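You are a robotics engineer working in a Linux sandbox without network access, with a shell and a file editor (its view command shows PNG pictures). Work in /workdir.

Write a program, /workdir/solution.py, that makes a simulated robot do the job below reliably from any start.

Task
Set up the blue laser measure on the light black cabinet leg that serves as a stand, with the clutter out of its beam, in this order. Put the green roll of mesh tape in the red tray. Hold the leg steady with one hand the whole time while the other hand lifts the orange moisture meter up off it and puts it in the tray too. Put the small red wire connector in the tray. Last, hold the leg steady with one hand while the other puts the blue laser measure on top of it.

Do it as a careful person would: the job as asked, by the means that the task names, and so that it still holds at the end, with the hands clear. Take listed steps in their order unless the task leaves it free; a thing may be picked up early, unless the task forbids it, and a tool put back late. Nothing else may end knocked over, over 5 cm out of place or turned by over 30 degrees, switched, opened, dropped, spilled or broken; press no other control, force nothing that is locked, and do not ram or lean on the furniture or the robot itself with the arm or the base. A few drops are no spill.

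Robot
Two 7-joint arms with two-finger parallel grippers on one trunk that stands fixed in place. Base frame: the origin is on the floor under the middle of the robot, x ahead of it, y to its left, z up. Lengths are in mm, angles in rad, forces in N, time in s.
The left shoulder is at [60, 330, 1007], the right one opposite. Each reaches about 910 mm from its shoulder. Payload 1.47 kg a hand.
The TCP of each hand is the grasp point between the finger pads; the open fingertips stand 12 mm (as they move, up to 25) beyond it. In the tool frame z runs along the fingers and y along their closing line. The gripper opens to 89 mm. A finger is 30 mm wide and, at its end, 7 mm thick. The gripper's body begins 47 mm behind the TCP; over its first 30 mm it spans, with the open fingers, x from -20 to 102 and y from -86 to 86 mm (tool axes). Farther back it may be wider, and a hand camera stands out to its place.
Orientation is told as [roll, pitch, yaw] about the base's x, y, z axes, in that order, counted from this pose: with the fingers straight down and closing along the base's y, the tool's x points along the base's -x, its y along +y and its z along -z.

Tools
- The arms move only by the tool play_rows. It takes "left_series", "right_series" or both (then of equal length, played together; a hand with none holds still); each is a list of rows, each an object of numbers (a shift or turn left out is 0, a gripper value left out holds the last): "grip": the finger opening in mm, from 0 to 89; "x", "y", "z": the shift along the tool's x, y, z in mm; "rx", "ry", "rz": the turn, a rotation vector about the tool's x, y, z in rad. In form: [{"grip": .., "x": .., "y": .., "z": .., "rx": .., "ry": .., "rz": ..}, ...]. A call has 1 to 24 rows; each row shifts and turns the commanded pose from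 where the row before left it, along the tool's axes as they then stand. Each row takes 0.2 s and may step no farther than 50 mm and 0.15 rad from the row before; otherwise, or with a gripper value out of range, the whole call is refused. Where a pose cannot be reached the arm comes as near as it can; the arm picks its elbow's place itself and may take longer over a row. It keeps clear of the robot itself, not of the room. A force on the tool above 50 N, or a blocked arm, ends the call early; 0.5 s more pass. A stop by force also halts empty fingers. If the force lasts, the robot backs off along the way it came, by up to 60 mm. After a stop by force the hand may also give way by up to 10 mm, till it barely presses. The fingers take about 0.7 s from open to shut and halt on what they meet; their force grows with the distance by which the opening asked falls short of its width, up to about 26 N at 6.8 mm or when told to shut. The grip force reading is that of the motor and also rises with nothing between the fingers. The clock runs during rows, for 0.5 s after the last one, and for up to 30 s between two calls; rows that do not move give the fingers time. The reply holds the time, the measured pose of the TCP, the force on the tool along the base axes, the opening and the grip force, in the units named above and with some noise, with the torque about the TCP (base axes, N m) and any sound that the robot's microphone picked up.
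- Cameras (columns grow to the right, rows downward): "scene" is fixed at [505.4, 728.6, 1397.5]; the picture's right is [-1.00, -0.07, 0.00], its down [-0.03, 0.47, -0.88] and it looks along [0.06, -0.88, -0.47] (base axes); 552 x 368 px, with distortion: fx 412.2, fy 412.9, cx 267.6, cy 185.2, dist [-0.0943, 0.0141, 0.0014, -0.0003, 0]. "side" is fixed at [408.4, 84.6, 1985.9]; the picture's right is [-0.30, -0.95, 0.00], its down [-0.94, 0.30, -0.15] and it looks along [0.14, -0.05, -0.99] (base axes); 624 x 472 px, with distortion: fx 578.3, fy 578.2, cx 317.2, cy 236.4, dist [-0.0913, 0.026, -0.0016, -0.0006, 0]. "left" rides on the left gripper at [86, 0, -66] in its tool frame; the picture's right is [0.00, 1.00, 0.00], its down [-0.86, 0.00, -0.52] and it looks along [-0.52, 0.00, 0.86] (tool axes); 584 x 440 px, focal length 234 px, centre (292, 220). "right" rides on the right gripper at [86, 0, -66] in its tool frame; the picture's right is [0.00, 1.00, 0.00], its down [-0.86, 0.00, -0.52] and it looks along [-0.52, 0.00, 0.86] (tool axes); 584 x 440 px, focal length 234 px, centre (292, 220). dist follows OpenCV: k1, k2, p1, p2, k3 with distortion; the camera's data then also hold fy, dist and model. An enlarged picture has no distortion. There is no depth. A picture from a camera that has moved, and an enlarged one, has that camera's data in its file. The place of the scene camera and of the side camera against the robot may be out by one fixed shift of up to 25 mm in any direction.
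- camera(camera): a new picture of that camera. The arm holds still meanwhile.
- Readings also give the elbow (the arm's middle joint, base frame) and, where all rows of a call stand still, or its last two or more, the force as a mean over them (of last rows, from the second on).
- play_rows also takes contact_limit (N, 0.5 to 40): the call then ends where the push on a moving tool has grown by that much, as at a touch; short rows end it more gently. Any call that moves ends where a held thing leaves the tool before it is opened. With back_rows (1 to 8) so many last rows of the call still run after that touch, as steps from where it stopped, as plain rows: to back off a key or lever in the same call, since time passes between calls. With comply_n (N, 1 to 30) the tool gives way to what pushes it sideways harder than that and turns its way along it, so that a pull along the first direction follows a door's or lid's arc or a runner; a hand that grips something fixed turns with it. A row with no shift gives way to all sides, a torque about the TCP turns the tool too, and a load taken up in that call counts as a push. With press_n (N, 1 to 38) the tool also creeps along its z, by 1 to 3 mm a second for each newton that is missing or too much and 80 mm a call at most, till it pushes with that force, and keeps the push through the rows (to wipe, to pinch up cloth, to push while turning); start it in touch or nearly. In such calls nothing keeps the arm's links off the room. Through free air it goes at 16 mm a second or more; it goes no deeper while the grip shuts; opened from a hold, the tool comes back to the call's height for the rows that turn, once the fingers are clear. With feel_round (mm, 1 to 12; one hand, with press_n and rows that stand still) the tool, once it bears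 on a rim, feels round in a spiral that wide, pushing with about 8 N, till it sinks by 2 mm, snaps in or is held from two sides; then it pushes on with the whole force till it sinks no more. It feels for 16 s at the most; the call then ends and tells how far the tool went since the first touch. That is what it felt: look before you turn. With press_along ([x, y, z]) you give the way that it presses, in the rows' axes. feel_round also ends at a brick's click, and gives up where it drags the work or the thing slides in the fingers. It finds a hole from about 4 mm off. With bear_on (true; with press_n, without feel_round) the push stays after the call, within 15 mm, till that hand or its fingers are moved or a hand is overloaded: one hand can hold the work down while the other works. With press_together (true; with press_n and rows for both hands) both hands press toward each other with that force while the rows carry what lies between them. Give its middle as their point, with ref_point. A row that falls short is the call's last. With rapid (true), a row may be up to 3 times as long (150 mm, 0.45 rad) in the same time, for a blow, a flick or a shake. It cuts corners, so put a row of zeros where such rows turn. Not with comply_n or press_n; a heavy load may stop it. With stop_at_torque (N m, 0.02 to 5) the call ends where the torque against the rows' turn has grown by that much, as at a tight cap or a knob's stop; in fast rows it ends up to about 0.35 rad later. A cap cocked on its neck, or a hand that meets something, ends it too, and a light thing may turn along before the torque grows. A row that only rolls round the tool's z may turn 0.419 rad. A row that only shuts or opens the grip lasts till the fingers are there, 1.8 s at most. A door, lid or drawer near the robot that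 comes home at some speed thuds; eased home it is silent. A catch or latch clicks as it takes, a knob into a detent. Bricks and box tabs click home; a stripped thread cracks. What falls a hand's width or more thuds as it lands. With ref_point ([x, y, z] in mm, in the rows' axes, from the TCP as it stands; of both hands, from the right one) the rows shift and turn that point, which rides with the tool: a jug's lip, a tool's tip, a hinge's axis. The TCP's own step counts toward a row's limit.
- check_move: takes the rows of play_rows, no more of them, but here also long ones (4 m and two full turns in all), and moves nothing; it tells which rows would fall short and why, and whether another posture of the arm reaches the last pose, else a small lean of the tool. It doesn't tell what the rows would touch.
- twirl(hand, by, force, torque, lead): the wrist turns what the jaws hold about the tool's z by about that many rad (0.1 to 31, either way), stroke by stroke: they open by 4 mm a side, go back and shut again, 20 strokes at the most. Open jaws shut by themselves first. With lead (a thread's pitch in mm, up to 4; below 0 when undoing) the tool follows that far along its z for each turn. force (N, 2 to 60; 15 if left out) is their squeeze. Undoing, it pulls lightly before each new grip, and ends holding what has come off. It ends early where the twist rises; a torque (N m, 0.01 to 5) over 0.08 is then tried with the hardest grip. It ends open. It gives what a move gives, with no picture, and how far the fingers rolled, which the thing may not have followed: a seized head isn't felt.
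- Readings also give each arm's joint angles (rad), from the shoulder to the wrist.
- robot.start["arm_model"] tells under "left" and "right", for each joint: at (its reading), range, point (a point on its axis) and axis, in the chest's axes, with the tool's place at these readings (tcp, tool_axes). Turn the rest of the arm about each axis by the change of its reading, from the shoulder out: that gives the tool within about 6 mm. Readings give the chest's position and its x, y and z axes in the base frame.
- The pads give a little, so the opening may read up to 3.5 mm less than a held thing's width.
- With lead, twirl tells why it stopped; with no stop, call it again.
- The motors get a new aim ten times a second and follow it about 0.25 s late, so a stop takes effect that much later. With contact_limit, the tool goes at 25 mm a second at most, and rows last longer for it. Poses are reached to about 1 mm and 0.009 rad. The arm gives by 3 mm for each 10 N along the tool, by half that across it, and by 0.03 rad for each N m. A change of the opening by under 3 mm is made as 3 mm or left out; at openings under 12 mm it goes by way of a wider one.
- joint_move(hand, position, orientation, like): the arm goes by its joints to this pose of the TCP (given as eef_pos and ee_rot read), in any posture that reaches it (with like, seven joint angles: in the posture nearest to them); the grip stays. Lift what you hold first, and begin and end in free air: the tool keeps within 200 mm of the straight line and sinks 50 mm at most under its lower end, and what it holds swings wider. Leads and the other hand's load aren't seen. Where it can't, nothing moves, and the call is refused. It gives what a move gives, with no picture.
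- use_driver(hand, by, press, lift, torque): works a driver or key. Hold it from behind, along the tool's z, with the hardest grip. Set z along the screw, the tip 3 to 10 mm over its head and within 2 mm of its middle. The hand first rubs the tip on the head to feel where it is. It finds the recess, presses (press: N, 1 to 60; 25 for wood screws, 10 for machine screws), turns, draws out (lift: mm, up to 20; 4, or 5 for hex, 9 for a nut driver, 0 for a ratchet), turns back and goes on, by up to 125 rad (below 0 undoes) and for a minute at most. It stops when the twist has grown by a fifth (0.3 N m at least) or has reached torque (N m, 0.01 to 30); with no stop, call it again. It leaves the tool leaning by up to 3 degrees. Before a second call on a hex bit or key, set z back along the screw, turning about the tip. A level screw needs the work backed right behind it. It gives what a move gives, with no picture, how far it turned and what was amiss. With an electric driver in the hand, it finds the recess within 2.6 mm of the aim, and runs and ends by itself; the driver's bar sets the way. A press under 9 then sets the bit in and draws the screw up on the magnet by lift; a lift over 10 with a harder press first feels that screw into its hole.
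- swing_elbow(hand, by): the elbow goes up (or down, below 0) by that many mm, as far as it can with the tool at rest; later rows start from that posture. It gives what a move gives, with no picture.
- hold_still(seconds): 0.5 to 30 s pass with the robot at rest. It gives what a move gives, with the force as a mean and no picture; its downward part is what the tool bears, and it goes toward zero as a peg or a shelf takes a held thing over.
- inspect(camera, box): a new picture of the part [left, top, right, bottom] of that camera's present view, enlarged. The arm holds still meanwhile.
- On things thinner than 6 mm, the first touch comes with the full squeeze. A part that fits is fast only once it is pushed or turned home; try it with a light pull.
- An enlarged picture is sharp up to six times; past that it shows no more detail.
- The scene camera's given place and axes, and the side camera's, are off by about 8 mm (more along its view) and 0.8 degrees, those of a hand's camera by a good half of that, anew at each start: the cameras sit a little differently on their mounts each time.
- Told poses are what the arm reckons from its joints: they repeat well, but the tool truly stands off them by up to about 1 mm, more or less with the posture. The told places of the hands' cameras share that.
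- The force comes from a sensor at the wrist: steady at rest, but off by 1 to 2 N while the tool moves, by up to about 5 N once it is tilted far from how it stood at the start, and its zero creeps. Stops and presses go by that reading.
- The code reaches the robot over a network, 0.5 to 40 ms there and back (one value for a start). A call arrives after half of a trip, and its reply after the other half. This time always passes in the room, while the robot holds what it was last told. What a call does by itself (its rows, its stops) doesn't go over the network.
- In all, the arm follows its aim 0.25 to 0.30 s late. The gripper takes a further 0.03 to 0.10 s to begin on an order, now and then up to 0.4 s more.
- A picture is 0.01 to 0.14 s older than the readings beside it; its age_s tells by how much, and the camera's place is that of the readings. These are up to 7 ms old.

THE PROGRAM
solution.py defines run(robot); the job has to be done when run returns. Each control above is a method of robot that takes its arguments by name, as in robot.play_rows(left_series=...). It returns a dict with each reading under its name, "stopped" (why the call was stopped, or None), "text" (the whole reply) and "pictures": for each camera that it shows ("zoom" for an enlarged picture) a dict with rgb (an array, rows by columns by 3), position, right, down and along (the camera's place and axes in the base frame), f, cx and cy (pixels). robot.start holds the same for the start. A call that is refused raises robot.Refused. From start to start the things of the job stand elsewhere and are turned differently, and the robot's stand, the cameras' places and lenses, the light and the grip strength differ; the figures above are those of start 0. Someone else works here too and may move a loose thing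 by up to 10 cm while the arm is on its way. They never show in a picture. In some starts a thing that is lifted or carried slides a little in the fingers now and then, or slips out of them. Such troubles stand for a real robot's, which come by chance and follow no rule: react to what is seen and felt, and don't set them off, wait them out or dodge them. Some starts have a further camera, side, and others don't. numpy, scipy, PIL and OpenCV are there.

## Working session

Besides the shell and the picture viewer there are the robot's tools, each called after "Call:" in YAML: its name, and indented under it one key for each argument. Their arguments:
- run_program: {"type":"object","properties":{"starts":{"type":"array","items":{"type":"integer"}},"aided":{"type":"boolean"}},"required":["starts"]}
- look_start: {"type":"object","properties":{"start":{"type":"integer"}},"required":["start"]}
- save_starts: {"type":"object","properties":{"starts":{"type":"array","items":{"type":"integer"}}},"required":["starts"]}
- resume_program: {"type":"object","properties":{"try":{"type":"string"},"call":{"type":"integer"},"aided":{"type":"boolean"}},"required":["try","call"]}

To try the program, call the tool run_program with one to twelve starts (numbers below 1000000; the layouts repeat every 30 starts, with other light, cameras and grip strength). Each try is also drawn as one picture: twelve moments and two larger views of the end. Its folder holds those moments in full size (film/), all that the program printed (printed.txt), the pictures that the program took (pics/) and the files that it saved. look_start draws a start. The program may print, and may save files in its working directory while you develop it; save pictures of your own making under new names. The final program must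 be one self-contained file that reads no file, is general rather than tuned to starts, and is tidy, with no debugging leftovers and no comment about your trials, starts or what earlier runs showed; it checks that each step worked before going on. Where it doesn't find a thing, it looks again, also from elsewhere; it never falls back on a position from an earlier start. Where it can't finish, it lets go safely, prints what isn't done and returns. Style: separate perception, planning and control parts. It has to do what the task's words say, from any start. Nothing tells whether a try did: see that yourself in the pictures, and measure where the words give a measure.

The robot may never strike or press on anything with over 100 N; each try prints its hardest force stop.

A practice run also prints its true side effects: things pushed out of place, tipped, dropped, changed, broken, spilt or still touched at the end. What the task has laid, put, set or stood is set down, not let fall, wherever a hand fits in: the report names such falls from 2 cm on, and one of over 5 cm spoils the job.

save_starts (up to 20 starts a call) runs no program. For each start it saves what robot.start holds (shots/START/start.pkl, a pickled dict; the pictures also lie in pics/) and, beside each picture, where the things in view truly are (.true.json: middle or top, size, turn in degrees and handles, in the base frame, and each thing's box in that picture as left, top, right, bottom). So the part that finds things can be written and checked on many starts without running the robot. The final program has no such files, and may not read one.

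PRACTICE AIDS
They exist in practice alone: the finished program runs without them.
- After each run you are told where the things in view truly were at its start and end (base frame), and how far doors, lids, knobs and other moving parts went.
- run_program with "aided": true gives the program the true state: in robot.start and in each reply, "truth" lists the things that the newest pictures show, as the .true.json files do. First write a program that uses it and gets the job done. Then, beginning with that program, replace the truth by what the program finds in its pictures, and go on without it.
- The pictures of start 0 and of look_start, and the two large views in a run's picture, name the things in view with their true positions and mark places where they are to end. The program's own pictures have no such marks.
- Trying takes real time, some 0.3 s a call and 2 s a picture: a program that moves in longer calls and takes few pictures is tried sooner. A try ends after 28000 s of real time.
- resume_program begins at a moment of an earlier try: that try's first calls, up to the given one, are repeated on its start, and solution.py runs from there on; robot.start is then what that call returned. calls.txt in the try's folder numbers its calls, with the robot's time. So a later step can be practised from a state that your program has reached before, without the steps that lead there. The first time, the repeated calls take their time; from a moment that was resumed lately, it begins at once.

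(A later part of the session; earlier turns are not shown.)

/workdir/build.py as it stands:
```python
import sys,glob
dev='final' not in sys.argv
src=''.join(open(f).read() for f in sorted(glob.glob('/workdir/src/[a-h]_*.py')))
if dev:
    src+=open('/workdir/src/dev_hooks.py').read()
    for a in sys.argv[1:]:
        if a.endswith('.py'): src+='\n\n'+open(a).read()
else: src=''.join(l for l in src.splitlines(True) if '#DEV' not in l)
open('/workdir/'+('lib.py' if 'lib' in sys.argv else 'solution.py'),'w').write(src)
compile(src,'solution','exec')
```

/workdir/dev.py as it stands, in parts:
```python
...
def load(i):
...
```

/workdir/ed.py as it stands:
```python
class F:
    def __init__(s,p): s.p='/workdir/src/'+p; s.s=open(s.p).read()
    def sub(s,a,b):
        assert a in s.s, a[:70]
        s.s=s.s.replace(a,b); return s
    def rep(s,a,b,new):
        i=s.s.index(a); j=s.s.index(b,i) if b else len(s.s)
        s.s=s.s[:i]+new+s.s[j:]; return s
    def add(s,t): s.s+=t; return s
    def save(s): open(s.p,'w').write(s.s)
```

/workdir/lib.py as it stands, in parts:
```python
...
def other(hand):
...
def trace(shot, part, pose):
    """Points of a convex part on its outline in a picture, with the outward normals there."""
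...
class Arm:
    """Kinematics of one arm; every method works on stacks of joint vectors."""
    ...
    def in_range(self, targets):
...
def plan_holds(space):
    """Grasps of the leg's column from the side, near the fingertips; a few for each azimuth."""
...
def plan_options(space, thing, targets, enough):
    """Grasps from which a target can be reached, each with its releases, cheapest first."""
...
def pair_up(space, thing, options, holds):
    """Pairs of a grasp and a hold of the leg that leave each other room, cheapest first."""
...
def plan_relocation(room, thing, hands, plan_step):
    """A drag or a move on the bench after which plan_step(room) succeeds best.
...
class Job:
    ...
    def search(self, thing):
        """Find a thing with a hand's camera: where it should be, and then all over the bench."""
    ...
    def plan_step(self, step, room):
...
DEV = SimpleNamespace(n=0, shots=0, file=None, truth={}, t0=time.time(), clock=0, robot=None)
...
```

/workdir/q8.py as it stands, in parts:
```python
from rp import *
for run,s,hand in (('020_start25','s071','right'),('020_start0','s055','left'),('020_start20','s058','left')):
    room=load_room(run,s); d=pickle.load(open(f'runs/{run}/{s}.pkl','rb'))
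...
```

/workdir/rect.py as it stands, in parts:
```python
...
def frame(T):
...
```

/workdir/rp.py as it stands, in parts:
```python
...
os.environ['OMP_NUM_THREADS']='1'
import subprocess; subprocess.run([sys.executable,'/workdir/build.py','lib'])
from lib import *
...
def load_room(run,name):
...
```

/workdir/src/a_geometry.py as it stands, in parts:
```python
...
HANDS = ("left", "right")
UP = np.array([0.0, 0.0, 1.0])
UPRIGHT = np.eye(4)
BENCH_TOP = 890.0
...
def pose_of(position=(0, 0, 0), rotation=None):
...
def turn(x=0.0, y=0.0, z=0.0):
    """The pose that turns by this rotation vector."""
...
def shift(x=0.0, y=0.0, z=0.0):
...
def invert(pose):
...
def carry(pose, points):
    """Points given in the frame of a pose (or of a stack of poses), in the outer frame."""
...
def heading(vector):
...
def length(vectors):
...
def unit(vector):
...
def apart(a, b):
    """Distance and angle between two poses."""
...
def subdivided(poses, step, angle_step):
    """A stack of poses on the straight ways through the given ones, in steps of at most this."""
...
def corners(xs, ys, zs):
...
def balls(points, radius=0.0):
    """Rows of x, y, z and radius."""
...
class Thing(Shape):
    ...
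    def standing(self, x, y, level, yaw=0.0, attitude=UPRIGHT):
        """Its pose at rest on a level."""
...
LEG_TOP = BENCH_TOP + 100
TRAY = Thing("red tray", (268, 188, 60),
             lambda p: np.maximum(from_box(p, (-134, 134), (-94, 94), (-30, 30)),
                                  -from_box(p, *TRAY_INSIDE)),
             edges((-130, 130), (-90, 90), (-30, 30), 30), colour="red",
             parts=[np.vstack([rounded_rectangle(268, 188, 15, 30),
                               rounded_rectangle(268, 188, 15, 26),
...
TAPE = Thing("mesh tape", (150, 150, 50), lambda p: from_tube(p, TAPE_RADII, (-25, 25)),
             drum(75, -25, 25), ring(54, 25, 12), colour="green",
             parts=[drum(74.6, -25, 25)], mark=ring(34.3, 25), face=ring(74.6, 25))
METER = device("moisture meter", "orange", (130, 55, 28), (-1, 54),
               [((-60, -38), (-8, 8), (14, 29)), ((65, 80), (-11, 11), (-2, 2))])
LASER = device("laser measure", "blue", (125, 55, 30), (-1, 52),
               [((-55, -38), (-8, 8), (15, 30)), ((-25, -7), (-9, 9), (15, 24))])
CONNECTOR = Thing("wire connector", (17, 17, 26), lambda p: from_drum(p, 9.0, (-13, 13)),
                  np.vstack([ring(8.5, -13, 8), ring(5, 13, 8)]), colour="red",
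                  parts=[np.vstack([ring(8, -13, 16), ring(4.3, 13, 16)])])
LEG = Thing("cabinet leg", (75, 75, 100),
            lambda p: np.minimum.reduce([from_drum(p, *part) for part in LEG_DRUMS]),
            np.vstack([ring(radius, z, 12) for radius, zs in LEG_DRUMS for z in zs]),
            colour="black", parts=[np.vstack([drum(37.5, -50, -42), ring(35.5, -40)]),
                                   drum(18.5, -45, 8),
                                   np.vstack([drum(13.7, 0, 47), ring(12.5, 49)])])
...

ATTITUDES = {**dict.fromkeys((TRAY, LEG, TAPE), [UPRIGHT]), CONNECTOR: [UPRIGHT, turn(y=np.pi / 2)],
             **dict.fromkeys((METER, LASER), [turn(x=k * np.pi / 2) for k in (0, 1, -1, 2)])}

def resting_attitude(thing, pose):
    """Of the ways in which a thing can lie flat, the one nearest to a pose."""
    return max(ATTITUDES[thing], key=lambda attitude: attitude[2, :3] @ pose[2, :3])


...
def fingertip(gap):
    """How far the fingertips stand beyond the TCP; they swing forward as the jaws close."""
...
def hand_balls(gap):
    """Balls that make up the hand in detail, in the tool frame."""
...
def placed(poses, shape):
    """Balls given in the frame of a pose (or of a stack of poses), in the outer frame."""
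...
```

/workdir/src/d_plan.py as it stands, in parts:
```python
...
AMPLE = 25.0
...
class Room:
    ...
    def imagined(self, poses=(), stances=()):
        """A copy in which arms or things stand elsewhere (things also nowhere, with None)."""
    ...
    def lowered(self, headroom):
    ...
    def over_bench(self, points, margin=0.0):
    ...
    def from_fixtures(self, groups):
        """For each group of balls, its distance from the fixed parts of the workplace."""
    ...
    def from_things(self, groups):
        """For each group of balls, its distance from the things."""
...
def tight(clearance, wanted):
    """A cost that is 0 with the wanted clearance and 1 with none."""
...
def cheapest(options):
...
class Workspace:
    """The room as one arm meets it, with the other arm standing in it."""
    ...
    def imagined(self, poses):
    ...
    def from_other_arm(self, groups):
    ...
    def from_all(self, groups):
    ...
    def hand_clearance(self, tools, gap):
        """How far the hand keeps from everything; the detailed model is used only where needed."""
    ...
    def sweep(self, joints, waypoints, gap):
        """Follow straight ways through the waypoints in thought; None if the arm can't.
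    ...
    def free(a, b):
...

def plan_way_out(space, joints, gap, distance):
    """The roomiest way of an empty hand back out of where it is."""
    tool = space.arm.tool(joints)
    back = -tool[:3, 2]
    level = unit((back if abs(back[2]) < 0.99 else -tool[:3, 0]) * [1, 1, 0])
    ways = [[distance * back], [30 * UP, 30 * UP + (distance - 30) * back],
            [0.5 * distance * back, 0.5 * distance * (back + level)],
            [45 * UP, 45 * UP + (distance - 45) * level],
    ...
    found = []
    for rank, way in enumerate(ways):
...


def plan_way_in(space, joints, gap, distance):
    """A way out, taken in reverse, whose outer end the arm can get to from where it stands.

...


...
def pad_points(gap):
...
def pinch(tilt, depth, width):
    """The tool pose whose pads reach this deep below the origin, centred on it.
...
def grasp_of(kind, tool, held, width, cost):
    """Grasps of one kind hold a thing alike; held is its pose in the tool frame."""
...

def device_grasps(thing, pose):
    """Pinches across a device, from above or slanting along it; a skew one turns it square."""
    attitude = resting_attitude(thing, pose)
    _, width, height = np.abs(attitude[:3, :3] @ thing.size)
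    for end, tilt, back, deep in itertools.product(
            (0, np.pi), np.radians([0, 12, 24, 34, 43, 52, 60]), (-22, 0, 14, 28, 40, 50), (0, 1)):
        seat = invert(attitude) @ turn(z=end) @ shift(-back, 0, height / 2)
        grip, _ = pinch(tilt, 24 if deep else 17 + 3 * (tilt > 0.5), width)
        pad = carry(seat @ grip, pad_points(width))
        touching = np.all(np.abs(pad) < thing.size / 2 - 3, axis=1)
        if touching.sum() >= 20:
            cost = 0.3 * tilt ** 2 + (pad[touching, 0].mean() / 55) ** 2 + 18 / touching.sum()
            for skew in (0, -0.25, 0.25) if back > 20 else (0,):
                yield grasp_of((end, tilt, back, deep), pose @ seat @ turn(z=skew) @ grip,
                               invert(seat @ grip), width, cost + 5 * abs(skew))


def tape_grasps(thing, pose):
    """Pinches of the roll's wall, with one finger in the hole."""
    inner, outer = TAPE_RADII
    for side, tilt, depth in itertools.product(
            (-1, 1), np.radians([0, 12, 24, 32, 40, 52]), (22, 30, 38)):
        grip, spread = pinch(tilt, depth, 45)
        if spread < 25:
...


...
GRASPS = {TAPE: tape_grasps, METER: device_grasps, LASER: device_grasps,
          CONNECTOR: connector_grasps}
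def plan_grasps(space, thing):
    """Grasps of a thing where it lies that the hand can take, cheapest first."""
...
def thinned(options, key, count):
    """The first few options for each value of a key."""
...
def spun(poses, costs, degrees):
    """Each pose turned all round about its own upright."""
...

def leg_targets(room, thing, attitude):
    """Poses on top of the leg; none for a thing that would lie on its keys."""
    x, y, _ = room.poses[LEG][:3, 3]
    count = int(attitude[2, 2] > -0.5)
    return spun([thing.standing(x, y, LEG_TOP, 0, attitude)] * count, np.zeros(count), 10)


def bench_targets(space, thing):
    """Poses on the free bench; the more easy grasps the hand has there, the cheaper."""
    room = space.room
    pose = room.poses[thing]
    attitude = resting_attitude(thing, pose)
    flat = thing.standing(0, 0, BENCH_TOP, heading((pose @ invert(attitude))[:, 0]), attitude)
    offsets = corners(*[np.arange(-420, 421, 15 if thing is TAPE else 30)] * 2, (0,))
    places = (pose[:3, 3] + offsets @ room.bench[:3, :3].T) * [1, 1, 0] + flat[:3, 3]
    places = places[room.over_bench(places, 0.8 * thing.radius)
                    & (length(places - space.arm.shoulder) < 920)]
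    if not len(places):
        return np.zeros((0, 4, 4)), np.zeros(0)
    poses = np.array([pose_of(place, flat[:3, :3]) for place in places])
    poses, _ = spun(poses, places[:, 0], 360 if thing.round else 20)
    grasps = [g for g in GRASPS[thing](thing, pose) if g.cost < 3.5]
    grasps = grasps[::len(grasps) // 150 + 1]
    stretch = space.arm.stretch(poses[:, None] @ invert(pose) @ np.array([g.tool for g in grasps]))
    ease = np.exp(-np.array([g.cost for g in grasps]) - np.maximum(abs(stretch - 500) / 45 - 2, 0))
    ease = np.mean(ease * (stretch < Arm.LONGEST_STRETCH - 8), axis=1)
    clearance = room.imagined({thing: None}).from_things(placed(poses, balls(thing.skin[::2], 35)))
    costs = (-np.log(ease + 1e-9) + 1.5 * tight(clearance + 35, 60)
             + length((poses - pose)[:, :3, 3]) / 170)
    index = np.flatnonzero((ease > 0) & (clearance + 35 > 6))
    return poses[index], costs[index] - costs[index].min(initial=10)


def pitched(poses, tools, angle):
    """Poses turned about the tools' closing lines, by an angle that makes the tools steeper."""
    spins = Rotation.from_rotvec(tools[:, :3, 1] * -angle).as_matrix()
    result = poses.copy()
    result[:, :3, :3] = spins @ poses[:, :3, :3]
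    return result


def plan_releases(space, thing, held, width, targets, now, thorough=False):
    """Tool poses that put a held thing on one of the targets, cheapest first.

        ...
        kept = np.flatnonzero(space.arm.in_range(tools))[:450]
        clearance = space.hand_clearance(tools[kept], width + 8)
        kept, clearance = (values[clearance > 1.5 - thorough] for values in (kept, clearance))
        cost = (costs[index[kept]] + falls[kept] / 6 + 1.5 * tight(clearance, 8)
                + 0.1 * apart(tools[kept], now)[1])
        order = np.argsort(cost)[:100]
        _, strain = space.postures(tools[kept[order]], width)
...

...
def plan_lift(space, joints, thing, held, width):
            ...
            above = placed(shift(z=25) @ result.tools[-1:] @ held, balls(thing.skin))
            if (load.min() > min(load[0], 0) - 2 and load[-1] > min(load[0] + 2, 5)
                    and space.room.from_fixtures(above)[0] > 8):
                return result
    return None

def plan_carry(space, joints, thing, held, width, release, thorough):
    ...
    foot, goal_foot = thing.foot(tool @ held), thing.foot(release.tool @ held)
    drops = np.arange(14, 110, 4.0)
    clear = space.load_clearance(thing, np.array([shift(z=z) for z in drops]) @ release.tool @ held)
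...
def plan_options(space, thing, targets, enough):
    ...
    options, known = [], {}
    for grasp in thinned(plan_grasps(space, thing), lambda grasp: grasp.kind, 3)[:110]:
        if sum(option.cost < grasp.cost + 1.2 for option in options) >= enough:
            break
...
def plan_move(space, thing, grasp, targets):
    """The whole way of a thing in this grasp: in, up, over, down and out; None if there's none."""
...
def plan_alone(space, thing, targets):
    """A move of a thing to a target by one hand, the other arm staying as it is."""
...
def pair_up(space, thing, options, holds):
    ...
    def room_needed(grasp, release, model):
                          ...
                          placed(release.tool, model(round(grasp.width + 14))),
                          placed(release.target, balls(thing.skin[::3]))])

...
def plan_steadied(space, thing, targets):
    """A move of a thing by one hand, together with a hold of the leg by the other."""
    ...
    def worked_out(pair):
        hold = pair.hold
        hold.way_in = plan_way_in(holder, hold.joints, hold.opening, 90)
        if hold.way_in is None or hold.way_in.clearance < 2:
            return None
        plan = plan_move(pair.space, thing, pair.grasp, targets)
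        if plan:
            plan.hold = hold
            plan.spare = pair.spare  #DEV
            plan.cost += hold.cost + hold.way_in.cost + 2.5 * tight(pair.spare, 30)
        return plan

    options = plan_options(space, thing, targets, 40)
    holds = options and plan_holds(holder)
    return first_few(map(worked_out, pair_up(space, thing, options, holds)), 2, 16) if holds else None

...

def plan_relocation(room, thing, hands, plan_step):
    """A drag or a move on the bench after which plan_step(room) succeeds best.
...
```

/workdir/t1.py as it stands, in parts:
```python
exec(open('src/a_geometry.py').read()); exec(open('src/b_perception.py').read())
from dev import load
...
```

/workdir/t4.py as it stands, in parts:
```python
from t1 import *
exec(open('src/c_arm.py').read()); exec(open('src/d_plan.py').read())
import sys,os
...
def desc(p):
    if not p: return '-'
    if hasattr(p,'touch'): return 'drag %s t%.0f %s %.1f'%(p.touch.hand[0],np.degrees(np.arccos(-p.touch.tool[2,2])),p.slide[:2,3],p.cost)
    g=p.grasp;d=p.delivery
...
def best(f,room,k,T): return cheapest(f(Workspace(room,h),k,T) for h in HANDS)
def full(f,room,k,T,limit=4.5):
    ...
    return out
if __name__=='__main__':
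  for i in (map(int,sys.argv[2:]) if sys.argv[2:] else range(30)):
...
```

```bash
cd /workdir && cat > /tmp/e1.py <<'E'
import sys; sys.path.insert(0,'/workdir')
from ed import F
F('a_geometry.py').rep('ATTITUDES = {','def resting_attitude','''# How things can rest. A device may lie on a side, or tilted on its keys; the laser also stands.
LYING = [UPRIGHT, turn(x=np.pi / 2), turn(x=-np.pi / 2), turn(y=0.135) @ turn(x=np.pi)]
ON_END = [turn(y=-np.pi / 2), turn(y=np.pi / 2)]
ATTITUDES = {TRAY: [UPRIGHT], LEG: [UPRIGHT], TAPE: [UPRIGHT], METER: LYING,
             LASER: LYING + ON_END, CONNECTOR: [UPRIGHT, ON_END[1]]}


''').save()
p=F('d_plan.py')
p.rep('def plan_way_out','def plan_way_in','''def ways_out(tool, distance):
    """Lists of waypoints by which a hand may leave a place."""
    back = -tool[:3, 2]
    level = unit((back if abs(back[2]) < 0.99 else -tool[:3, 0]) * [1, 1, 0])
    ways = [[distance * back], [30 * UP, 30 * UP + (distance - 30) * back],
            [0.5 * distance * back, 0.5 * distance * (back + level)],
            [45 * UP, 45 * UP + (distance - 45) * level],
            [distance * (0.95 * level + 0.3 * UP)], [distance * level], [0.6 * distance * back]]
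    return [[shift(*step) @ tool for step in way] for way in ways]


def plan_way_out(space, joints, gap, distance):
    """The roomiest way of an empty hand back out of where it is; None if none is free."""
    found = []
    for rank, way in enumerate(ways_out(space.arm.tool(joints), distance)):
        result = space.sweep(joints, way, gap)
        if result is not None and result.clearance > 0.5:
            end = space.clearance(result.path[-1:], gap)[0]
            result.cost = 0.05 * rank + 0.5 * tight(result.clearance, 6) + tight(end, 15)
            found.append(result)
            if cheapest(found).cost < 0.05 * (rank + 3):
                break
    return cheapest(found)


def plan_escape(space, trail):
    """Of the trail by which a hand came and its ways out, the least crowded one."""
    tool = space.arm.tool(space.joints)

    def crowding(way):
        tools = subdivided([tool] + way, 8, 0.06)
        return (tight(space.hand_clearance(tools, space.gap), 6).sum()
                + 10 * np.sum(~space.arm.in_range(tools)))

    return min([trail] * bool(trail) + ways_out(tool, 60), key=crowding)


''')
p.rep('def device_grasps','def tape_grasps','''def device_grasps(thing, pose):
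    """Pinches across a device that spare its keys, from above or slanting along it.

    A skew one turns the device square as it closes.
    """
    attitude = np.round(resting_attitude(thing, pose))
    _, width, height = np.abs(attitude[:3, :3] @ thing.size)
    jaws = corners(np.linspace(-18, 18, 7), (-width / 2 - 3, width / 2 + 3),
                   fingertip(width) + np.arange(3, -45, -6))
    for end, tilt, back, deep in itertools.product(
            (0, np.pi), np.radians([0, 12, 24, 34, 43, 52, 60]), (-22, 0, 14, 28, 40, 50), (0, 1)):
        seat = invert(attitude) @ turn(z=end) @ shift(-back, 0, height / 2)
        grip, _ = pinch(tilt, 24 if deep else 17 + 3 * (tilt > 0.5), width)
        pad = carry(seat @ grip, pad_points(width))
        touching = np.all(np.abs(pad) < thing.size / 2 - 3, axis=1)
        if touching.sum() >= 20 and thing.distance(carry(seat @ grip, jaws)).min() > 2.5:
            cost = 0.3 * tilt ** 2 + (pad[touching, 0].mean() / 55) ** 2 + 18 / touching.sum()
            for skew in (0, -0.25, 0.25) if back > 20 else (0,):
                yield grasp_of((end, tilt, back, deep), pose @ seat @ turn(z=skew) @ grip,
                               invert(seat @ grip), width, cost + 5 * abs(skew))


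''')
p.rep('def leg_targets','def pitched','''def leg_targets(room, thing, attitude):
    """Poses on top of the leg; none for a thing that would not be upright."""
    x, y, _ = room.poses[LEG][:3, 3]
    count = int(attitude is UPRIGHT)
    return spun([thing.standing(x, y, LEG_TOP)] * count, np.zeros(count), 10)


def sparing(hold, thing, targets):
    """The targets at which a thing leaves the steadying hand its way out."""
    poses, costs = targets
    swept = placed(hold.way_out.tools, hand_balls(round(hold.opening))).reshape(-1, 4)
    clearance = np.array([np.min(thing.distance(carry(invert(pose), swept[:, :3])) - swept[:, 3])
                          for pose in poses])
    return poses[clearance > 0.4], (costs + tight(clearance, 15))[clearance > 0.4]


def bench_targets(space, thing, attitude=None):
    """Poses on the free bench; the more easy grasps the hand has there, the cheaper."""
    room = space.room
    pose = room.poses[thing]
    present = resting_attitude(thing, pose)
    flat = thing.standing(0, 0, BENCH_TOP, heading((pose @ invert(present))[:, 0]),
                          present if attitude is None else attitude)
    offsets = corners(*[np.arange(-420, 421, 15 if thing is TAPE else 30)] * 2, (0,))
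    places = (pose[:3, 3] + offsets @ room.bench[:3, :3].T) * [1, 1, 0] + flat[:3, 3]
    places = places[room.over_bench(places, 0.8 * thing.radius)
                    & (length(places - space.arm.shoulder) < 920)]
    if not len(places):
        return np.zeros((0, 4, 4)), np.zeros(0)
    poses = np.array([pose_of(place, flat[:3, :3]) for place in places])
    poses, _ = spun(poses, places[:, 0], 360 if thing.round else 20)
    grasps = [g for g in GRASPS[thing](thing, flat) if g.cost < 3.5]
    grasps = grasps[::len(grasps) // 150 + 1]
    stretch = space.arm.stretch(poses[:, None] @ invert(flat) @ np.array([g.tool for g in grasps]))
    ease = np.exp(-np.array([g.cost for g in grasps]) - np.maximum(abs(stretch - 500) / 45 - 2, 0))
    ease = np.mean(ease * (stretch < Arm.LONGEST_STRETCH - 8), axis=1)
    clearance = room.imagined({thing: None}).from_things(placed(poses, balls(thing.skin[::2], 35)))
    costs = (-np.log(ease + 1e-9) + 1.5 * tight(clearance + 35, 60)
             + length((poses - pose)[:, :2, 3]) / 170)
    index = np.flatnonzero((ease > 0) & (clearance + 35 > 6))
    return poses[index], costs[index] - costs[index].min(initial=10)


''')
p.sub('''        clearance = space.hand_clearance(tools[kept], width + 8)
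        kept, clearance = (values[clearance > 1.5 - thorough] for values in (kept, clearance))
        cost = (costs[index[kept]] + falls[kept] / 6 + 1.5 * tight(clearance, 8)
                + 0.1 * apart(tools[kept], now)[1])
''','''        beside = space.from_other_arm(placed(ends[kept], lowered_skin(thing, ends[0])))
        clearance = np.minimum(space.hand_clearance(tools[kept], width + 8), beside - 1)
        kept, clearance, beside = (values[clearance > 1.5 - thorough]
                                   for values in (kept, clearance, beside))
        cost = (costs[index[kept]] + falls[kept] / 6 + 1.5 * tight(clearance, 8)
                + 2 * tight(beside, AMPLE) + 0.1 * apart(tools[kept], now)[1])
''')
p.sub('''def plan_releases(''','''def lowered_skin(thing, pose):
    """Balls round a thing and where it is just before it is lowered, in its own frame."""
    return balls(np.vstack([thing.skin[::2], thing.skin[1::2] + 16 * pose[2, :3]]))


def plan_releases(''')
p.rep('    drops = np.arange(14, 110','    overs = ','''    drops = np.arange(14, 170, 4.0)
    skins = placed(np.array([shift(z=z) for z in drops]) @ release.tool @ held, balls(thing.skin))
    barred = np.minimum(space.from_other_arm(skins), space.room.from_fixtures(skins)) < 1.5
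    if barred[0]:
        return None
    clear = space.from_all(skins[:np.argmax(np.r_[barred, True])])
    needed = np.clip(clear[:12].max() - 1.5, 2, 8)
    lowest = goal_foot + drops[np.argmax(clear > min(1.3 * needed, clear.max() - 0.1))]
    heights = np.array([22, 74, 86, 114, 145] + [67, 100, 108, 128] * thorough)
    levels = np.unique(np.clip(BENCH_TOP + heights + 8 * (thing is TAPE), lowest,
                               goal_foot + drops[len(clear) - 1]))
''')
p.sub('''    for grasp in thinned(plan_grasps(space, thing), lambda grasp: grasp.kind, 3)[:110]:
''','''    grasps = [grasp for grasp in (plan_grasps(space, thing) if len(targets[0]) else ())
              if (targets[0][0] @ invert(grasp.held))[2, 2] < -0.35]
    for grasp in thinned(grasps, lambda grasp: grasp.kind, 3)[:110]:
''')
p.sub('placed(release.target, balls(thing.skin[::3]))])','placed(release.target, lowered_skin(thing, release.target)[::2])])')
p.sub('''        plan = plan_move(pair.space, thing, pair.grasp, targets)
        if plan:
            plan.hold = hold
            plan.spare = pair.spare  #DEV
            plan.cost += hold.cost + hold.way_in.cost + 2.5 * tight(pair.spare, 30)
        return plan
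''','''        plan = plan_move(pair.space, thing, pair.grasp, targets)
        hold.way_out = plan and plan_way_out(holder.imagined({thing: plan.target}), hold.joints,
                                             hold.opening, 80)
        if hold.way_out is None or hold.way_out.clearance < 2:
            return None
        plan.hold = hold
        plan.spare = pair.spare  #DEV
        plan.cost += hold.cost + hold.way_out.cost + 2.5 * tight(pair.spare, 30)
        return plan
''').sub('''        hold = pair.hold
        hold.way_in =''','''        hold = copy.copy(pair.hold)
        hold.way_in =''')
p.sub('''            if (load.min() > min(load[0], 0) - 2 and load[-1] > min(load[0] + 2, 5)
                    and space.room.from_fixtures(above)[0] > 8):
                return result''','''            if (load.min() > min(load[0], 0) - 2 and load[-1] > min(load[0] + 2, 5)
                    and space.room.from_fixtures(above)[0] > 8):
                result.slides = len(way) > 2
                return result''')
p.add('''

def plan_righting(room, thing, hands):
    """A move that stands a fallen device on an end, or lays it upright from there."""
    on_end = abs(room.poses[thing][2, 0]) > 0.7
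    plans = []
    for hand, attitude in itertools.product(hands, [UPRIGHT] if on_end else ON_END):
        space = Workspace(room, hand)
        targets = bench_targets(space, thing, attitude)
        plans.append(plan_alone(space, thing, targets))
        if plans[-1]:
            plans[-1].targets = targets
    return cheapest(plans)
''').save()
E
python /tmp/e1.py && cat > q9.py <<'E'
from rp import *
def desc(p):
    if not p: return '-'
    if hasattr(p,'touch'): return 'drag %s t%.0f %s %.1f'%(p.touch.hand[0],np.degrees(np.arccos(-p.touch.tool[2,2])),p.slide[:2,3],p.cost)
    g=p.grasp;d=p.delivery
    return '%s %.1f(g%.1f t%.0f x%.0f o%d|d%.1f sh%d cl%.0f lvl%.0f)'%(g.hand[0],p.cost,g.cost,np.degrees(np.arccos(-g.tool[2,2])),length(g.held[:3,3]),g.opening-g.width,d.cost,d.short,d.carry.clearance,d.carry.waypoints[2][2,3]-d.tool[2,3])+(' H%.1f s%.0f sp%.0f out%.0f'%(p.hold.cost,np.degrees(np.arcsin(-p.hold.tool[2,2])),p.spare,p.hold.way_out.clearance) if p.hold else '')
def step(room): return cheapest(plan_steadied(Workspace(room,h),LASER,leg_targets(room,LASER,UPRIGHT)) for h in HANDS)
if __name__=='__main__':
  import re
  for st in sys.argv[1:]:
    run='020_start'+st; tr=open(f'runs/{run}/trace.txt').read(); n=int(re.search(r'PLAN (\d+)',tr[tr.index('===== laser'):]).group(1))
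    room=load_room(run,'p%02d'%n).lowered(8); t0=time.time()
    print(st,desc(step(room)),'%.0fs'%(time.time()-t0),flush=True)
E
python q9.py 0 20 22 25 13 3 16 18
```

```text
0 l 5.1(g1.0 t24 x45 o28|d1.4 sh0 cl7 lvl14) H0.8 s15 sp7 out9 3s
20 - 0s
22 - 1s
25 - 0s
13 l 2.5(g0.9 t34 x34 o28|d0.7 sh0 cl14 lvl14) H0.6 s11 sp20 out7 1s
3 l 4.8(g2.6 t60 x31 o28|d0.9 sh0 cl9 lvl14) H0.7 s11 sp15 out8 1s
16 - 0s
18 - 1s
```

```bash
cd /workdir && for s in 20 22 25 16 0; do awk '/===== laser/{p=1} p' runs/020_start$s/trace.txt | grep PLAN | head -4 | cut -c1-120; echo; done; cat > q10.py <<'E'
from q9 import *
import re
for st in sys.argv[1:]:
    run='020_start'+st; tr=open(f'runs/{run}/trace.txt').read(); n=int(re.search(r'PLAN (\d+)',tr[tr.index('===== laser'):]).group(1))
    room=load_room(run,'p%02d'%n).lowered(8); B=invert(room.bench)
    print(st,{k.name.split()[-1]:(B@v)[:2,3] for k,v in room.poses.items()}, 'shoulders',[carry(B,a.shoulder[None])[0,:2] for a in room.arms.values()])
    for h in HANDS:
        sp=Workspace(room,h); T=leg_targets(room,LASER,UPRIGHT)
        o=plan_options(sp,LASER,T,40); holds=plan_holds(Workspace(room,other(h)))
        pairs=pair_up(sp,LASER,o,holds) if o and holds else []
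        print(' ',h,'options',len(o),'holds',len(holds),sorted({int(np.degrees(x.kind)) for x in holds}),'pairs',len(pairs),[round(p.spare) for p in pairs[:16]])
        print('    release az',sorted({int(round(np.degrees(heading(r.tool[:,2]))/10))*10 for x in o for r in x.releases[:30] if r.tool[2,2]>-0.99}))
    t0=time.time(); r=plan_relocation(room,LASER,HANDS,step); print('  reloc',desc(r),r and (B@r.target)[:2,3],r and desc(r.then),'%.0fs'%(time.time()-t0))
E
python q10.py 20 22 25 16 18
```

```text
199.7|  39 PLAN 4 none
199.7| 110 PLAN 5 drag left [-254.6  -84.9] 5.59
263.5| 117 PLAN 6 l 4.2(g0.6 t12 x20 o28|d0.9 sh0 cl5) hold 1.0 spare 6 slope 22
330.5| 119 PLAN 7 l 1.7(g0.6 t12 x13 o28|d1.1 sh0 cl2) None

233.7|  41 PLAN 6 l 4.1(g0.8 t24 x34 o28|d0.5 sh0 cl16) hold 1.2 spare 8 slope 19
302.2|  45 PLAN 7 none
302.2|  48 PLAN 8 l 22.3(g0.6 t12 x20 o28|d0.7 sh0 cl11) None

245.4|  34 PLAN 8 none
245.4|  50 PLAN 9 drag left [-270.  -60.] 5.20
289.0|  58 PLAN 10 r 3.2(g1.2 t43 x45 o28|d0.9 sh0 cl16) hold 0.7 spare 17 slope 15
357.9|  60 PLAN 11 r 1.9(g0.9 t43 x22 o28|d1.0 sh0 cl12) None

197.3|  49 PLAN 4 none
197.3|  53 PLAN 5 drag left [-212.1  127.3] 5.34
234.0|  56 PLAN 6 l 3.3(g1.4 t12 x53 o28|d0.8 sh0 cl9) hold 0.7 spare 19 slope 15

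243.7|  87 PLAN 5 l 4.0(g0.8 t24 x22 o28|d0.7 sh0 cl7) hold 0.7 spare 4 slope 11
304.6|  89 PLAN 6 l 2.0(g0.7 t24 x24 o28|d1.3 sh0 cl5) None
348.8|  92 PLAN 7 l 2.3(g1.1 t24 x28 o28|d1.2 sh0 cl4) None
393.7|  95 PLAN 8 l 2.4(g0.9 t34 x25 o28|d1.5 sh0 cl2) None

20 {'tray': array([-130.4,  161.9]), 'measure': array([-766.4,  188.3]), 'leg': array([-371.1,  135.4]), 'tape': array([-116.2,  205.5]), 'meter': array([-143.6,   91.9]), 'connector': array([-107.3,  214.2])} shoulders [array([-246.8, -519.9]), array([219.8, -53.1])]
  left options 0 holds 69 [0, 8, 16, 24, 32, 40, 48, 56, 64, 72, 80, 88, 96, 104, 112, 119, 128, 288, 296, 304, 312, 320, 328, 336, 344, 352] pairs 0 []
    release az []
  right options 0 holds 62 [0, 8, 16, 24, 32, 40, 48, 56, 239, 248, 256, 264, 272, 280, 288, 296, 304, 312, 320, 328, 336, 344, 352] pairs 0 []
    release az []
  reloc drag l t56 [-254.6  -84.9] 6.3 [-526.4   68.3] r 4.9(g0.8 t24 x34 o28|d2.4 sh0 cl1 lvl14) H0.4 s11 sp8 out8 53s
22 {'tray': array([-142. ,  141.8]), 'measure': array([-565.1,  100.7]), 'leg': array([-373.2,  214.9]), 'tape': array([-95.5, 140.3]), 'meter': array([-215.8,  160.8]), 'connector': array([-98.6, 146.3])} shoulders [array([ -48.4, -421.9]), array([418.2,  44.9])]
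  left options 40 holds 18 [0, 72, 80, 88, 336, 344, 352] pairs 5 [6, 6, 6, 6, 6]
    release az [-90, -80, -70, -60, -50, -40, -30, -20, -10, 0, 10, 20, 30, 40, 50]
  right options 0 holds 36 [0, 264, 272, 280, 288, 296, 304, 312, 320, 328, 336, 344, 352] pairs 0 []
    release az []
  reloc l 8.6(g0.6 t24 x15 o28|d0.5 sh0 cl4 lvl22) [-415.1  100.7] l 6.4(g1.5 t24 x49 o28|d1.9 sh0 cl5 lvl14) H1.3 s25 sp5 out5 6s
25 {'tray': array([-116.4,  173.8]), 'measure': array([-567.5,  359. ]), 'leg': array([-375. ,  227.3]), 'tape': array([-131.2,  132.5]), 'meter': array([-108.5,  256.5]), 'connector': array([-123.2,  138.6])} shoulders [array([-605.6, -469.2]), array([  54.4, -469.2])]
  left options 0 holds 29 [0, 8, 16, 24, 32, 64, 72, 80, 336, 344, 352] pairs 0 []
    release az []
  right options 0 holds 57 [0, 8, 16, 24, 32, 40, 48, 56, 272, 280, 288, 296, 304, 312, 320, 328, 336, 344, 352] pairs 0 []
    release az []
  reloc drag l t38 [-210.  -30.] 21.0 [-537.5  149. ] - 11s
16 {'tray': array([-138.6,  137.1]), 'measure': array([-613.7,  383.2]), 'leg': array([-399.2,  199.7]), 'tape': array([-182.8,  128.7]), 'meter': array([-67.6, 151. ]), 'connector': array([-180.3,  131.3])} shoulders [array([-127.8, -369.6]), array([338.8,  97.2])]
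  left options 0 holds 44 [0, 8, 16, 24, 32, 40, 56, 64, 72, 80, 88, 96, 104, 328, 336, 344, 352] pairs 0 []
    release az []
  right options 0 holds 73 [0, 8, 16, 24, 32, 40, 48, 56, 64, 72, 80, 239, 248, 256, 264, 272, 280, 288, 296, 304, 312, 320, 328, 336, 344, 352] pairs 0 []
    release az []
  reloc drag l t67 [-212.1  127.3] 5.5 [-553.7  143.2] l 3.8(g1.3 t12 x53 o28|d1.0 sh0 cl7 lvl14) H0.8 s15 sp15 out6 5s
18 {'tray': array([-124.7,  140.9]), 'measure': array([-572.4,  301. ]), 'leg': array([-376.2,  141.5]), 'tape': array([-125.1,  185.6]), 'meter': array([-135.4,   60.6]), 'connector': array([-118.3,  176.4])} shoulders [array([-204.4, -220.4]), array([ 455.6, -220.4])]
  left options 40 holds 0 [] pairs 0 []
    release az [-170, -140, -130, -120, -110, -100, -90, -80, -70, -60, -50, -40, -30, -20, -10, 0, 10, 20, 30, 40, 50, 60, 70, 80, 90, 100, 110, 120, 130, 140, 150, 160]
  right options 0 holds 124 [0, 8, 40, 48, 56, 64, 72, 80, 88, 96, 104, 112, 119, 128, 136, 144, 152, 160, 168, 176, 184, 192, 200, 208, 216, 224, 232, 239, 248, 256, 264, 272, 280, 288, 296, 304, 312, 320, 328, 336, 344, 352] pairs 0 []
    release az []
  reloc drag l t25 [ 0. 30.] 21.6 [-602.4  301. ] - 5s
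```

```bash
cd /workdir && cat > mapv.py <<'E'
from q9 import *
def top(room,marks=(),name='v/a.png',sc=0.7):
    im=np.full((int(1250*sc),int(1500*sc),3),255,np.uint8); B=invert(room.bench)
    px=lambda p:np.round((carry(B,np.atleast_2d(p))[:,:2]*[1,-1]+[950,650])*sc).astype(np.int32)
    cv2.polylines(im,[px(carry(room.bench,np.array([[0,0,0],[0,620,0],[-950,620,0],[-950,0,0.]])))],True,(0,0,0))
    if room.clutter is not None:
        for p in px(np.c_[room.clutter.data,np.zeros(room.clutter.n)]): cv2.circle(im,tuple(map(int,p)),1,(90,90,90),-1)
    C={'red':(0,0,220),'green':(0,160,0),'orange':(0,140,255),'blue':(220,80,0),'black':(0,0,0)}
    for t,p in room.poses.items(): cv2.polylines(im,[cv2.convexHull(px(carry(p,t.skin)))],True,C[t.colour],2)
    for h,a in room.arms.items(): c=tuple(map(int,px(a.shoulder)[0])); cv2.circle(im,c,8,(200,0,200),-1); cv2.circle(im,c,int(800*sc),(230,190,230),1)
    for t,p in marks: cv2.polylines(im,[cv2.convexHull(px(carry(p,t.skin)))],True,(200,200,0),1)
    if name: cv2.imwrite(name,im)
    return im
def first_room(run):
    import re
    tr=open(f'runs/{run}/trace.txt').read(); n=int(re.search(r'PLAN (\d+)',tr[tr.index('===== laser'):]).group(1))
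    return load_room(run,'p%02d'%n).lowered(8)
if __name__=='__main__':
    ims=[]
    for st in sys.argv[1:]:
        room=first_room('020_start'+st); marks=[]
        for w in HANDS:
            P,c=bench_targets(Workspace(room,w),LASER); marks+=[(LASER,P[k]) for k in np.argsort(c)[:4]]
        ims.append(top(room,marks,None,0.42)); cv2.putText(ims[-1],st,(10,20),0,0.7,(0,0,0),2)
    cv2.imwrite('v/a.png',np.vstack([np.hstack(ims[i:i+2]) for i in range(0,len(ims),2)]))
E
python mapv.py 18 22 25 20
```

```text
(no output)
```

View /workdir/v/a.png

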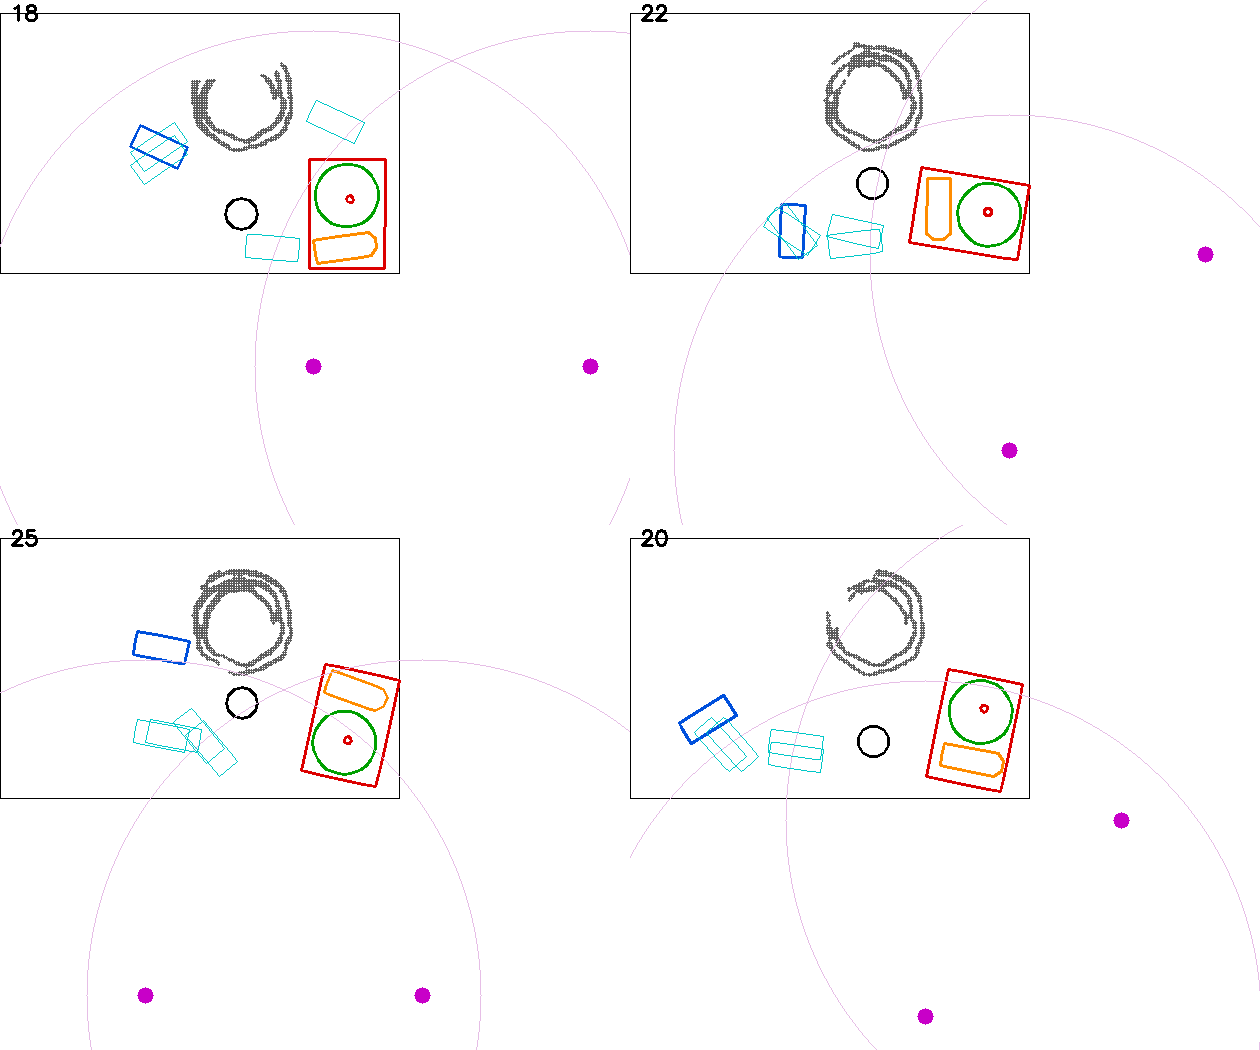

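```bash
cd /workdir && cat > /tmp/e2.py <<'E'
import sys; sys.path.insert(0,'/workdir')
from ed import F
p=F('d_plan.py')
p.sub('''            [distance * (0.95 * level + 0.3 * UP)], [distance * level], [0.6 * distance * back]]''',
'''            [distance * (0.95 * level + 0.3 * UP)], [distance * level],
            [distance * (0.85 * back + 0.3 * UP)], [45 * back, 45 * back + 40 * UP],
            [0.6 * distance * back]]''')
p.sub('beside - 1)\n','beside - 1 + 3 * thorough)\n')
p.sub('''    barred = np.minimum(space.from_other_arm(skins), space.room.from_fixtures(skins)) < 1.5
''','''    barred = np.minimum(space.from_other_arm(skins) + 3 * thorough,
                        space.room.from_fixtures(skins)) < 1.5
''')
p.sub('needed = np.clip(clear[:12].max() - 1.5, 2, 8)','needed = np.clip(clear[:12].max() - 1.5, 2 - 4 * thorough, 8)')
p.rep('def plan_relocation','def plan_righting','''def relocations(space, planner, thing, targets):
    """Plans that take a thing to one of the targets, each to another part of the bench."""
    poses, costs = targets
    while len(poses) and (plan := planner(space, thing, (poses, costs))):
        distances, angles = apart(poses, plan.target)
        near = (distances < 45) & ((angles < 0.4) | thing.round)
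        plan.targets = poses[near], distances[near] / 30 + 2 * angles[near] * (not thing.round)
        plan.cost += planner is plan_alone
        yield plan
        others = distances > 65 + 45 * (angles < 0.5) * (planner is plan_alone)
        others &= (distances > 65) | (angles > 0.5)
        poses, costs = poses[others], costs[others]


def plan_relocation(room, thing, hands, plan_step, fair):
    """A drag or a move on the bench after which plan_step(room) succeeds best.

    If none does that, the one that leaves the thing handiest.
    """
    sources = []
    for worker in HANDS:
        targets = bench_targets(Workspace(room, worker), thing)
        sources += [relocations(Workspace(room, hand), planner, thing, targets)
                    for hand, planner in itertools.product(hands, (plan_drag, plan_alone))]
    plans = []
    for rank, batch in enumerate(itertools.islice(itertools.zip_longest(*sources), 7)):
        for plan in filter(None, batch):
            plan.then = plan_step(room.imagined({thing: plan.target}))
            plan.cost += plan.then.cost if plan.then else 20
            plans.append(plan)
        if any(plan.then and plan.then.cost < fair + rank for plan in plans):
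            break
    return cheapest(plans)


''')
p.sub('''        others = distances > 65 + 45 * (angles < 0.5) * (planner is plan_alone)
        others &= (distances > 65) | (angles > 0.5)
''','''        others = distances > np.where(angles < 0.5, 70, 45)
''')
p.rep('    plans = []\n    for hand, attitude',None,'''    spaces = [Workspace(room, hand) for hand in hands]
    return cheapest(
        next(relocations(space, plan_alone, thing, bench_targets(space, thing, attitude)), None)
        for space, attitude in itertools.product(spaces, [UPRIGHT] if on_end else ON_END))
''')
p.save()
E
python /tmp/e2.py && cat > q11.py <<'E'
from mapv import *
for st in sys.argv[1:]:
    room=first_room(st if '_' in st else '020_start'+st); B=invert(room.bench); t0=time.time()
    p=step(room); out=desc(p)
    for n in range(3):
        if p and p.cost<4.5: break
        r=plan_relocation(room,LASER,HANDS,step,4.5)
        if not r or (p and not (r.cost<p.cost+2 and r.then.cost<p.cost-0.8)): break
        room=room.imagined({LASER:r.target}); p=r.then; out+=' => '+desc(r)+' to %s => '%(B@r.target)[:2,3]+desc(p)
    print(st,out,'%.0fs'%(time.time()-t0),flush=True)
E
(python q11.py 18 22 0 > v/o1.txt 2>&1 & sleep 2; python q11.py 25 20 3 > v/o2.txt 2>&1; wait); cat v/o1.txt v/o2.txt
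```

```text
18 - => l 7.8(g0.5 t0 x18 o28|d1.2 sh0 cl11 lvl22) to [-152.4  421. ] => r 5.1(g2.9 t60 x32 o28|d1.0 sh0 cl5 lvl14) H0.8 s11 sp19 out8 => l 5.6(g0.5 t0 x18 o28|d0.5 sh0 cl11 lvl22) to [-122.4  391. ] => r 3.4(g1.6 t52 x52 o28|d0.9 sh0 cl16 lvl14) H0.8 s11 sp22 out8 39s
22 l 5.7(g0.8 t24 x34 o28|d1.8 sh0 cl7 lvl14) H1.2 s19 sp6 out4 34s
0 l 5.1(g1.0 t24 x45 o28|d1.4 sh0 cl7 lvl14) H0.8 s15 sp7 out9 => drag l t25 [-169.7  -84.9] 3.9 to [-313.2   75.7] => r 2.6(g1.2 t34 x45 o28|d0.6 sh0 cl16 lvl14) H0.6 s11 sp22 out8 56s
25 - => drag l t38 [-210.   60.] 5.7 to [-627.5  149. ] => l 4.6(g1.0 t34 x34 o28|d1.8 sh0 cl5 lvl14) H0.8 s15 sp11 out12 76s
20 - => drag l t56 [-190.9 -148.5] 3.9 to [-526.4  158.3] => r 2.3(g0.9 t34 x34 o28|d0.7 sh0 cl12 lvl14) H0.4 s11 sp19 out8 75s
3 l 4.8(g2.6 t60 x31 o28|d0.9 sh0 cl9 lvl14) H0.7 s11 sp15 out8 => drag l t38 [-148.5   21.2] 4.6 to [-564.6   58.6] => l 3.4(g0.9 t43 x22 o28|d1.0 sh0 cl8 lvl14) H0.7 s11 sp13 out8 9s
```

```bash
cd /workdir && cat > q12.py <<'E'
from mapv import *
import cProfile,pstats
room=first_room('020_start'+sys.argv[1])
pr=cProfile.Profile(); pr.enable(); r=plan_relocation(room,LASER,HANDS,step,4.5); pr.disable()
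pstats.Stats(pr).sort_stats('cumtime').print_stats(22)
E
python q12.py 20 | cut -c1-130 | grep -v "^$" | head -30
```

```text
         60571032 function calls (60531296 primitive calls) in 90.134 seconds
   Ordered by: cumulative time
   List reduced from 405 to 22 due to restriction <22>
   ncalls  tottime  percall  cumtime  percall filename:lineno(function)
        1    0.001    0.001   90.134   90.134 /workdir/lib.py:1829(plan_relocation)
   497/25    0.001    0.000   89.320    3.573 /workdir/lib.py:1101(cheapest)
 18187/53    0.008    0.000   89.320    1.685 {built-in method builtins.min}
        4    0.000    0.000   89.320   22.330 /workdir/q9.py:7(step)
       12    0.004    0.000   89.320    7.443 /workdir/q9.py:7(<genexpr>)
        8    0.005    0.001   89.309   11.164 /workdir/lib.py:1757(plan_steadied)
       12    0.000    0.000   76.721    6.393 /workdir/lib.py:1719(first_few)
       80    0.002    0.000   76.720    0.959 /workdir/lib.py:1761(worked_out)
      160    0.004    0.000   72.134    0.451 /workdir/lib.py:1298(plan_way_in)
      148    1.647    0.011   69.840    0.472 /workdir/lib.py:1213(plan_travel)
       76    0.001    0.000   64.351    0.847 /workdir/lib.py:1707(plan_move)
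    24786    0.501    0.000   57.664    0.002 /workdir/lib.py:1220(free)
    16480    0.052    0.000   54.723    0.003 /workdir/lib.py:1160(clearance)
    53063    0.170    0.000   47.968    0.001 /workdir/lib.py:1133(from_all)
    17539    0.217    0.000   36.694    0.002 /workdir/lib.py:1140(hand_clearance)
    17355    0.955    0.000   20.574    0.001 /workdir/lib.py:1150(arm_clearance)
    90782    3.244    0.000   18.751    0.000 /workdir/lib.py:1077(from_balls)
    53069    4.150    0.000   17.893    0.000 /workdir/lib.py:1057(from_things)
    53179    4.948    0.000   17.019    0.000 /workdir/lib.py:1044(from_fixtures)
   682572    1.363    0.000   15.298    0.000 /workdir/lib.py:176(from_box)
    54047    0.360    0.000   13.862    0.000 /workdir/lib.py:1126(from_other_arm)
   265932    2.789    0.000   11.679    0.000 /workdir/lib.py:159(bounds)
```

```bash
cd /workdir && grep -B14 -A8 "SETBACK" runs/020_start23/trace.txt | grep -v "fit meter\|fit tape\|fit tray\|fit leg" | cut -c1-150;  grep -B8 -A4 "SETBACK" runs/020_start29/trace.txt | grep -v "fit meter\|fit leg" | cut -c1-150; grep -h SETBACK runs/020_start{3,16,28}/trace.txt | cut -c1-150
```

```text
218.0|  42   > r play_ 9 [715.3 191.5 936.1] F [-0.2  0.7  1.9] g 36.30   
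218.7|  42   > l play_ 1 [ 221.7  533.4 1057.1] F [-0.1 -0.1 -0.2] g 82.70   
221.1|  42   > l joint 0 [685.9 438.3 995.1] F [0.  0.3 0.5] g 82.70  dq 0.04  
221.1|  42       fit measure l46 [758.3 379.4 905. ] -41 up 1 sup 0.53 view 1.00 moved 4.72 err [-36.7  33.4  -0. ]
223.6|  42   > l play_ 6 [707.1 424.6 957. ] F [-0.7  0.2  0.7] g 82.70   
223.6|  42       fit measure l47 [758.2 379.1 905. ] -41 up 1 sup 0.63 view 1.00 moved 0.32 err [-36.8  33.1  -0. ]
226.0|  42   > l play_ 6 [725.5 406.5 919.6] F [-0.4  0.4  0. ] g 82.70   
226.0|  42       fit measure l48 [757.5 378.9 905. ] -41 up 1 sup 0.62 view 1.00 moved 0.73 err [-37.5  32.9  -0. ]
229.1|  42   > l play_ 9 [725.4 406.2 919.7] F [-0.5  0.6  0.2] g 0.00   
229.1|  42 gripped laser measure 0.00 55
231.4|  42   > l play_ 6 [725.5 407.  919.9] F [-0.5  0.6 -0.1] g 82.70   
231.4|  42 SETBACK the fingers missed the laser measure
234.0|  42   > l play_ 10 [692.4 437.4 986.7] F [0.  0.4 0.4] g 82.70   
236.3|  42   > l joint 0 [ 681.7  373.8 1029.6] F [-0.3  0.3  0.2] g 82.70  dq 0.07  
237.2|  42   > l play_ 1 [ 681.6  373.7 1029. ] F [-0.1  0.2  0.3] g 88.90   
237.2|  42       spot measure l49 [796.  346.3 905. ] 139 up 1 sup 0.96 view 1.00 moved 50.48 err [ 1.   0.3 -0. ]
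237.2|  42       fit measure l49 [796.  346.3 905. ] 139 up 1 sup 0.96 view 1.00 moved 0.02 err [ 1.   0.3 -0. ]
239.3|  42   > l joint 0 [ 220.9  533.2 1057.4] F [-0.5 -0.1  0.4] g 88.90  dq 0.03  
315.6|  86       fit measure l63 [707.2 186.5 905. ] 35 up 1 sup 0.85 view 1.00 moved 0.84 err [ 0.2 -0.5 -0. ]
318.1|  86   > l play_ 6 [542.3 260.5 937.2] F [ 0.6 -0.1  0.1] g 78.00   
318.1|  86       fit tray l64 [450.9  13.  920. ] 47 up 1 sup 0.82 view 0.89 moved 3.06 err [-0.1 -3.  -0. ]
318.1|  86       fit tape l64 [424.8 -21.1 919. ] -14 up 1 sup 0.94 view 0.59 moved 2.26 err [ 0.8 -2.1  0. ]
318.1|  86       fit measure l64 [708.4 187.1 905. ] 35 up 1 sup 0.74 view 0.72 moved 1.63 err [ 1.4  0.1 -0. ]
320.7|  86   > l play_ 6 [543.9 221.2 928.9] F [ 0.5 -0.2  0.2] g 78.00  stopped in row 6 (left hand): the force on the tool changed by as much as was
320.7|  86 SETBACK the left hand was stopped: stopped in row 6 (left hand): the force on the tool changed by as much as was asked; the commanded pose 
323.2|  86   > l play_ 10 [541.6 299.8 944.3] F [ 0.4 -0.3  0.1] g 78.00   
326.7|  86   > l joint 0 [ 221.   533.7 1056.7] F [-0.1  0.  -0.3] g 78.00  dq 0.03  
327.6|  86   > l play_ 1 [ 221.5  534.4 1057.5] F [0.5 0.  0. ] g 88.70   
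327.6|  86       fit tray s65,s66 [450.5  15.9 920. ] 46 up 1 sup 0.33 view 1.00 moved 0.55 
```

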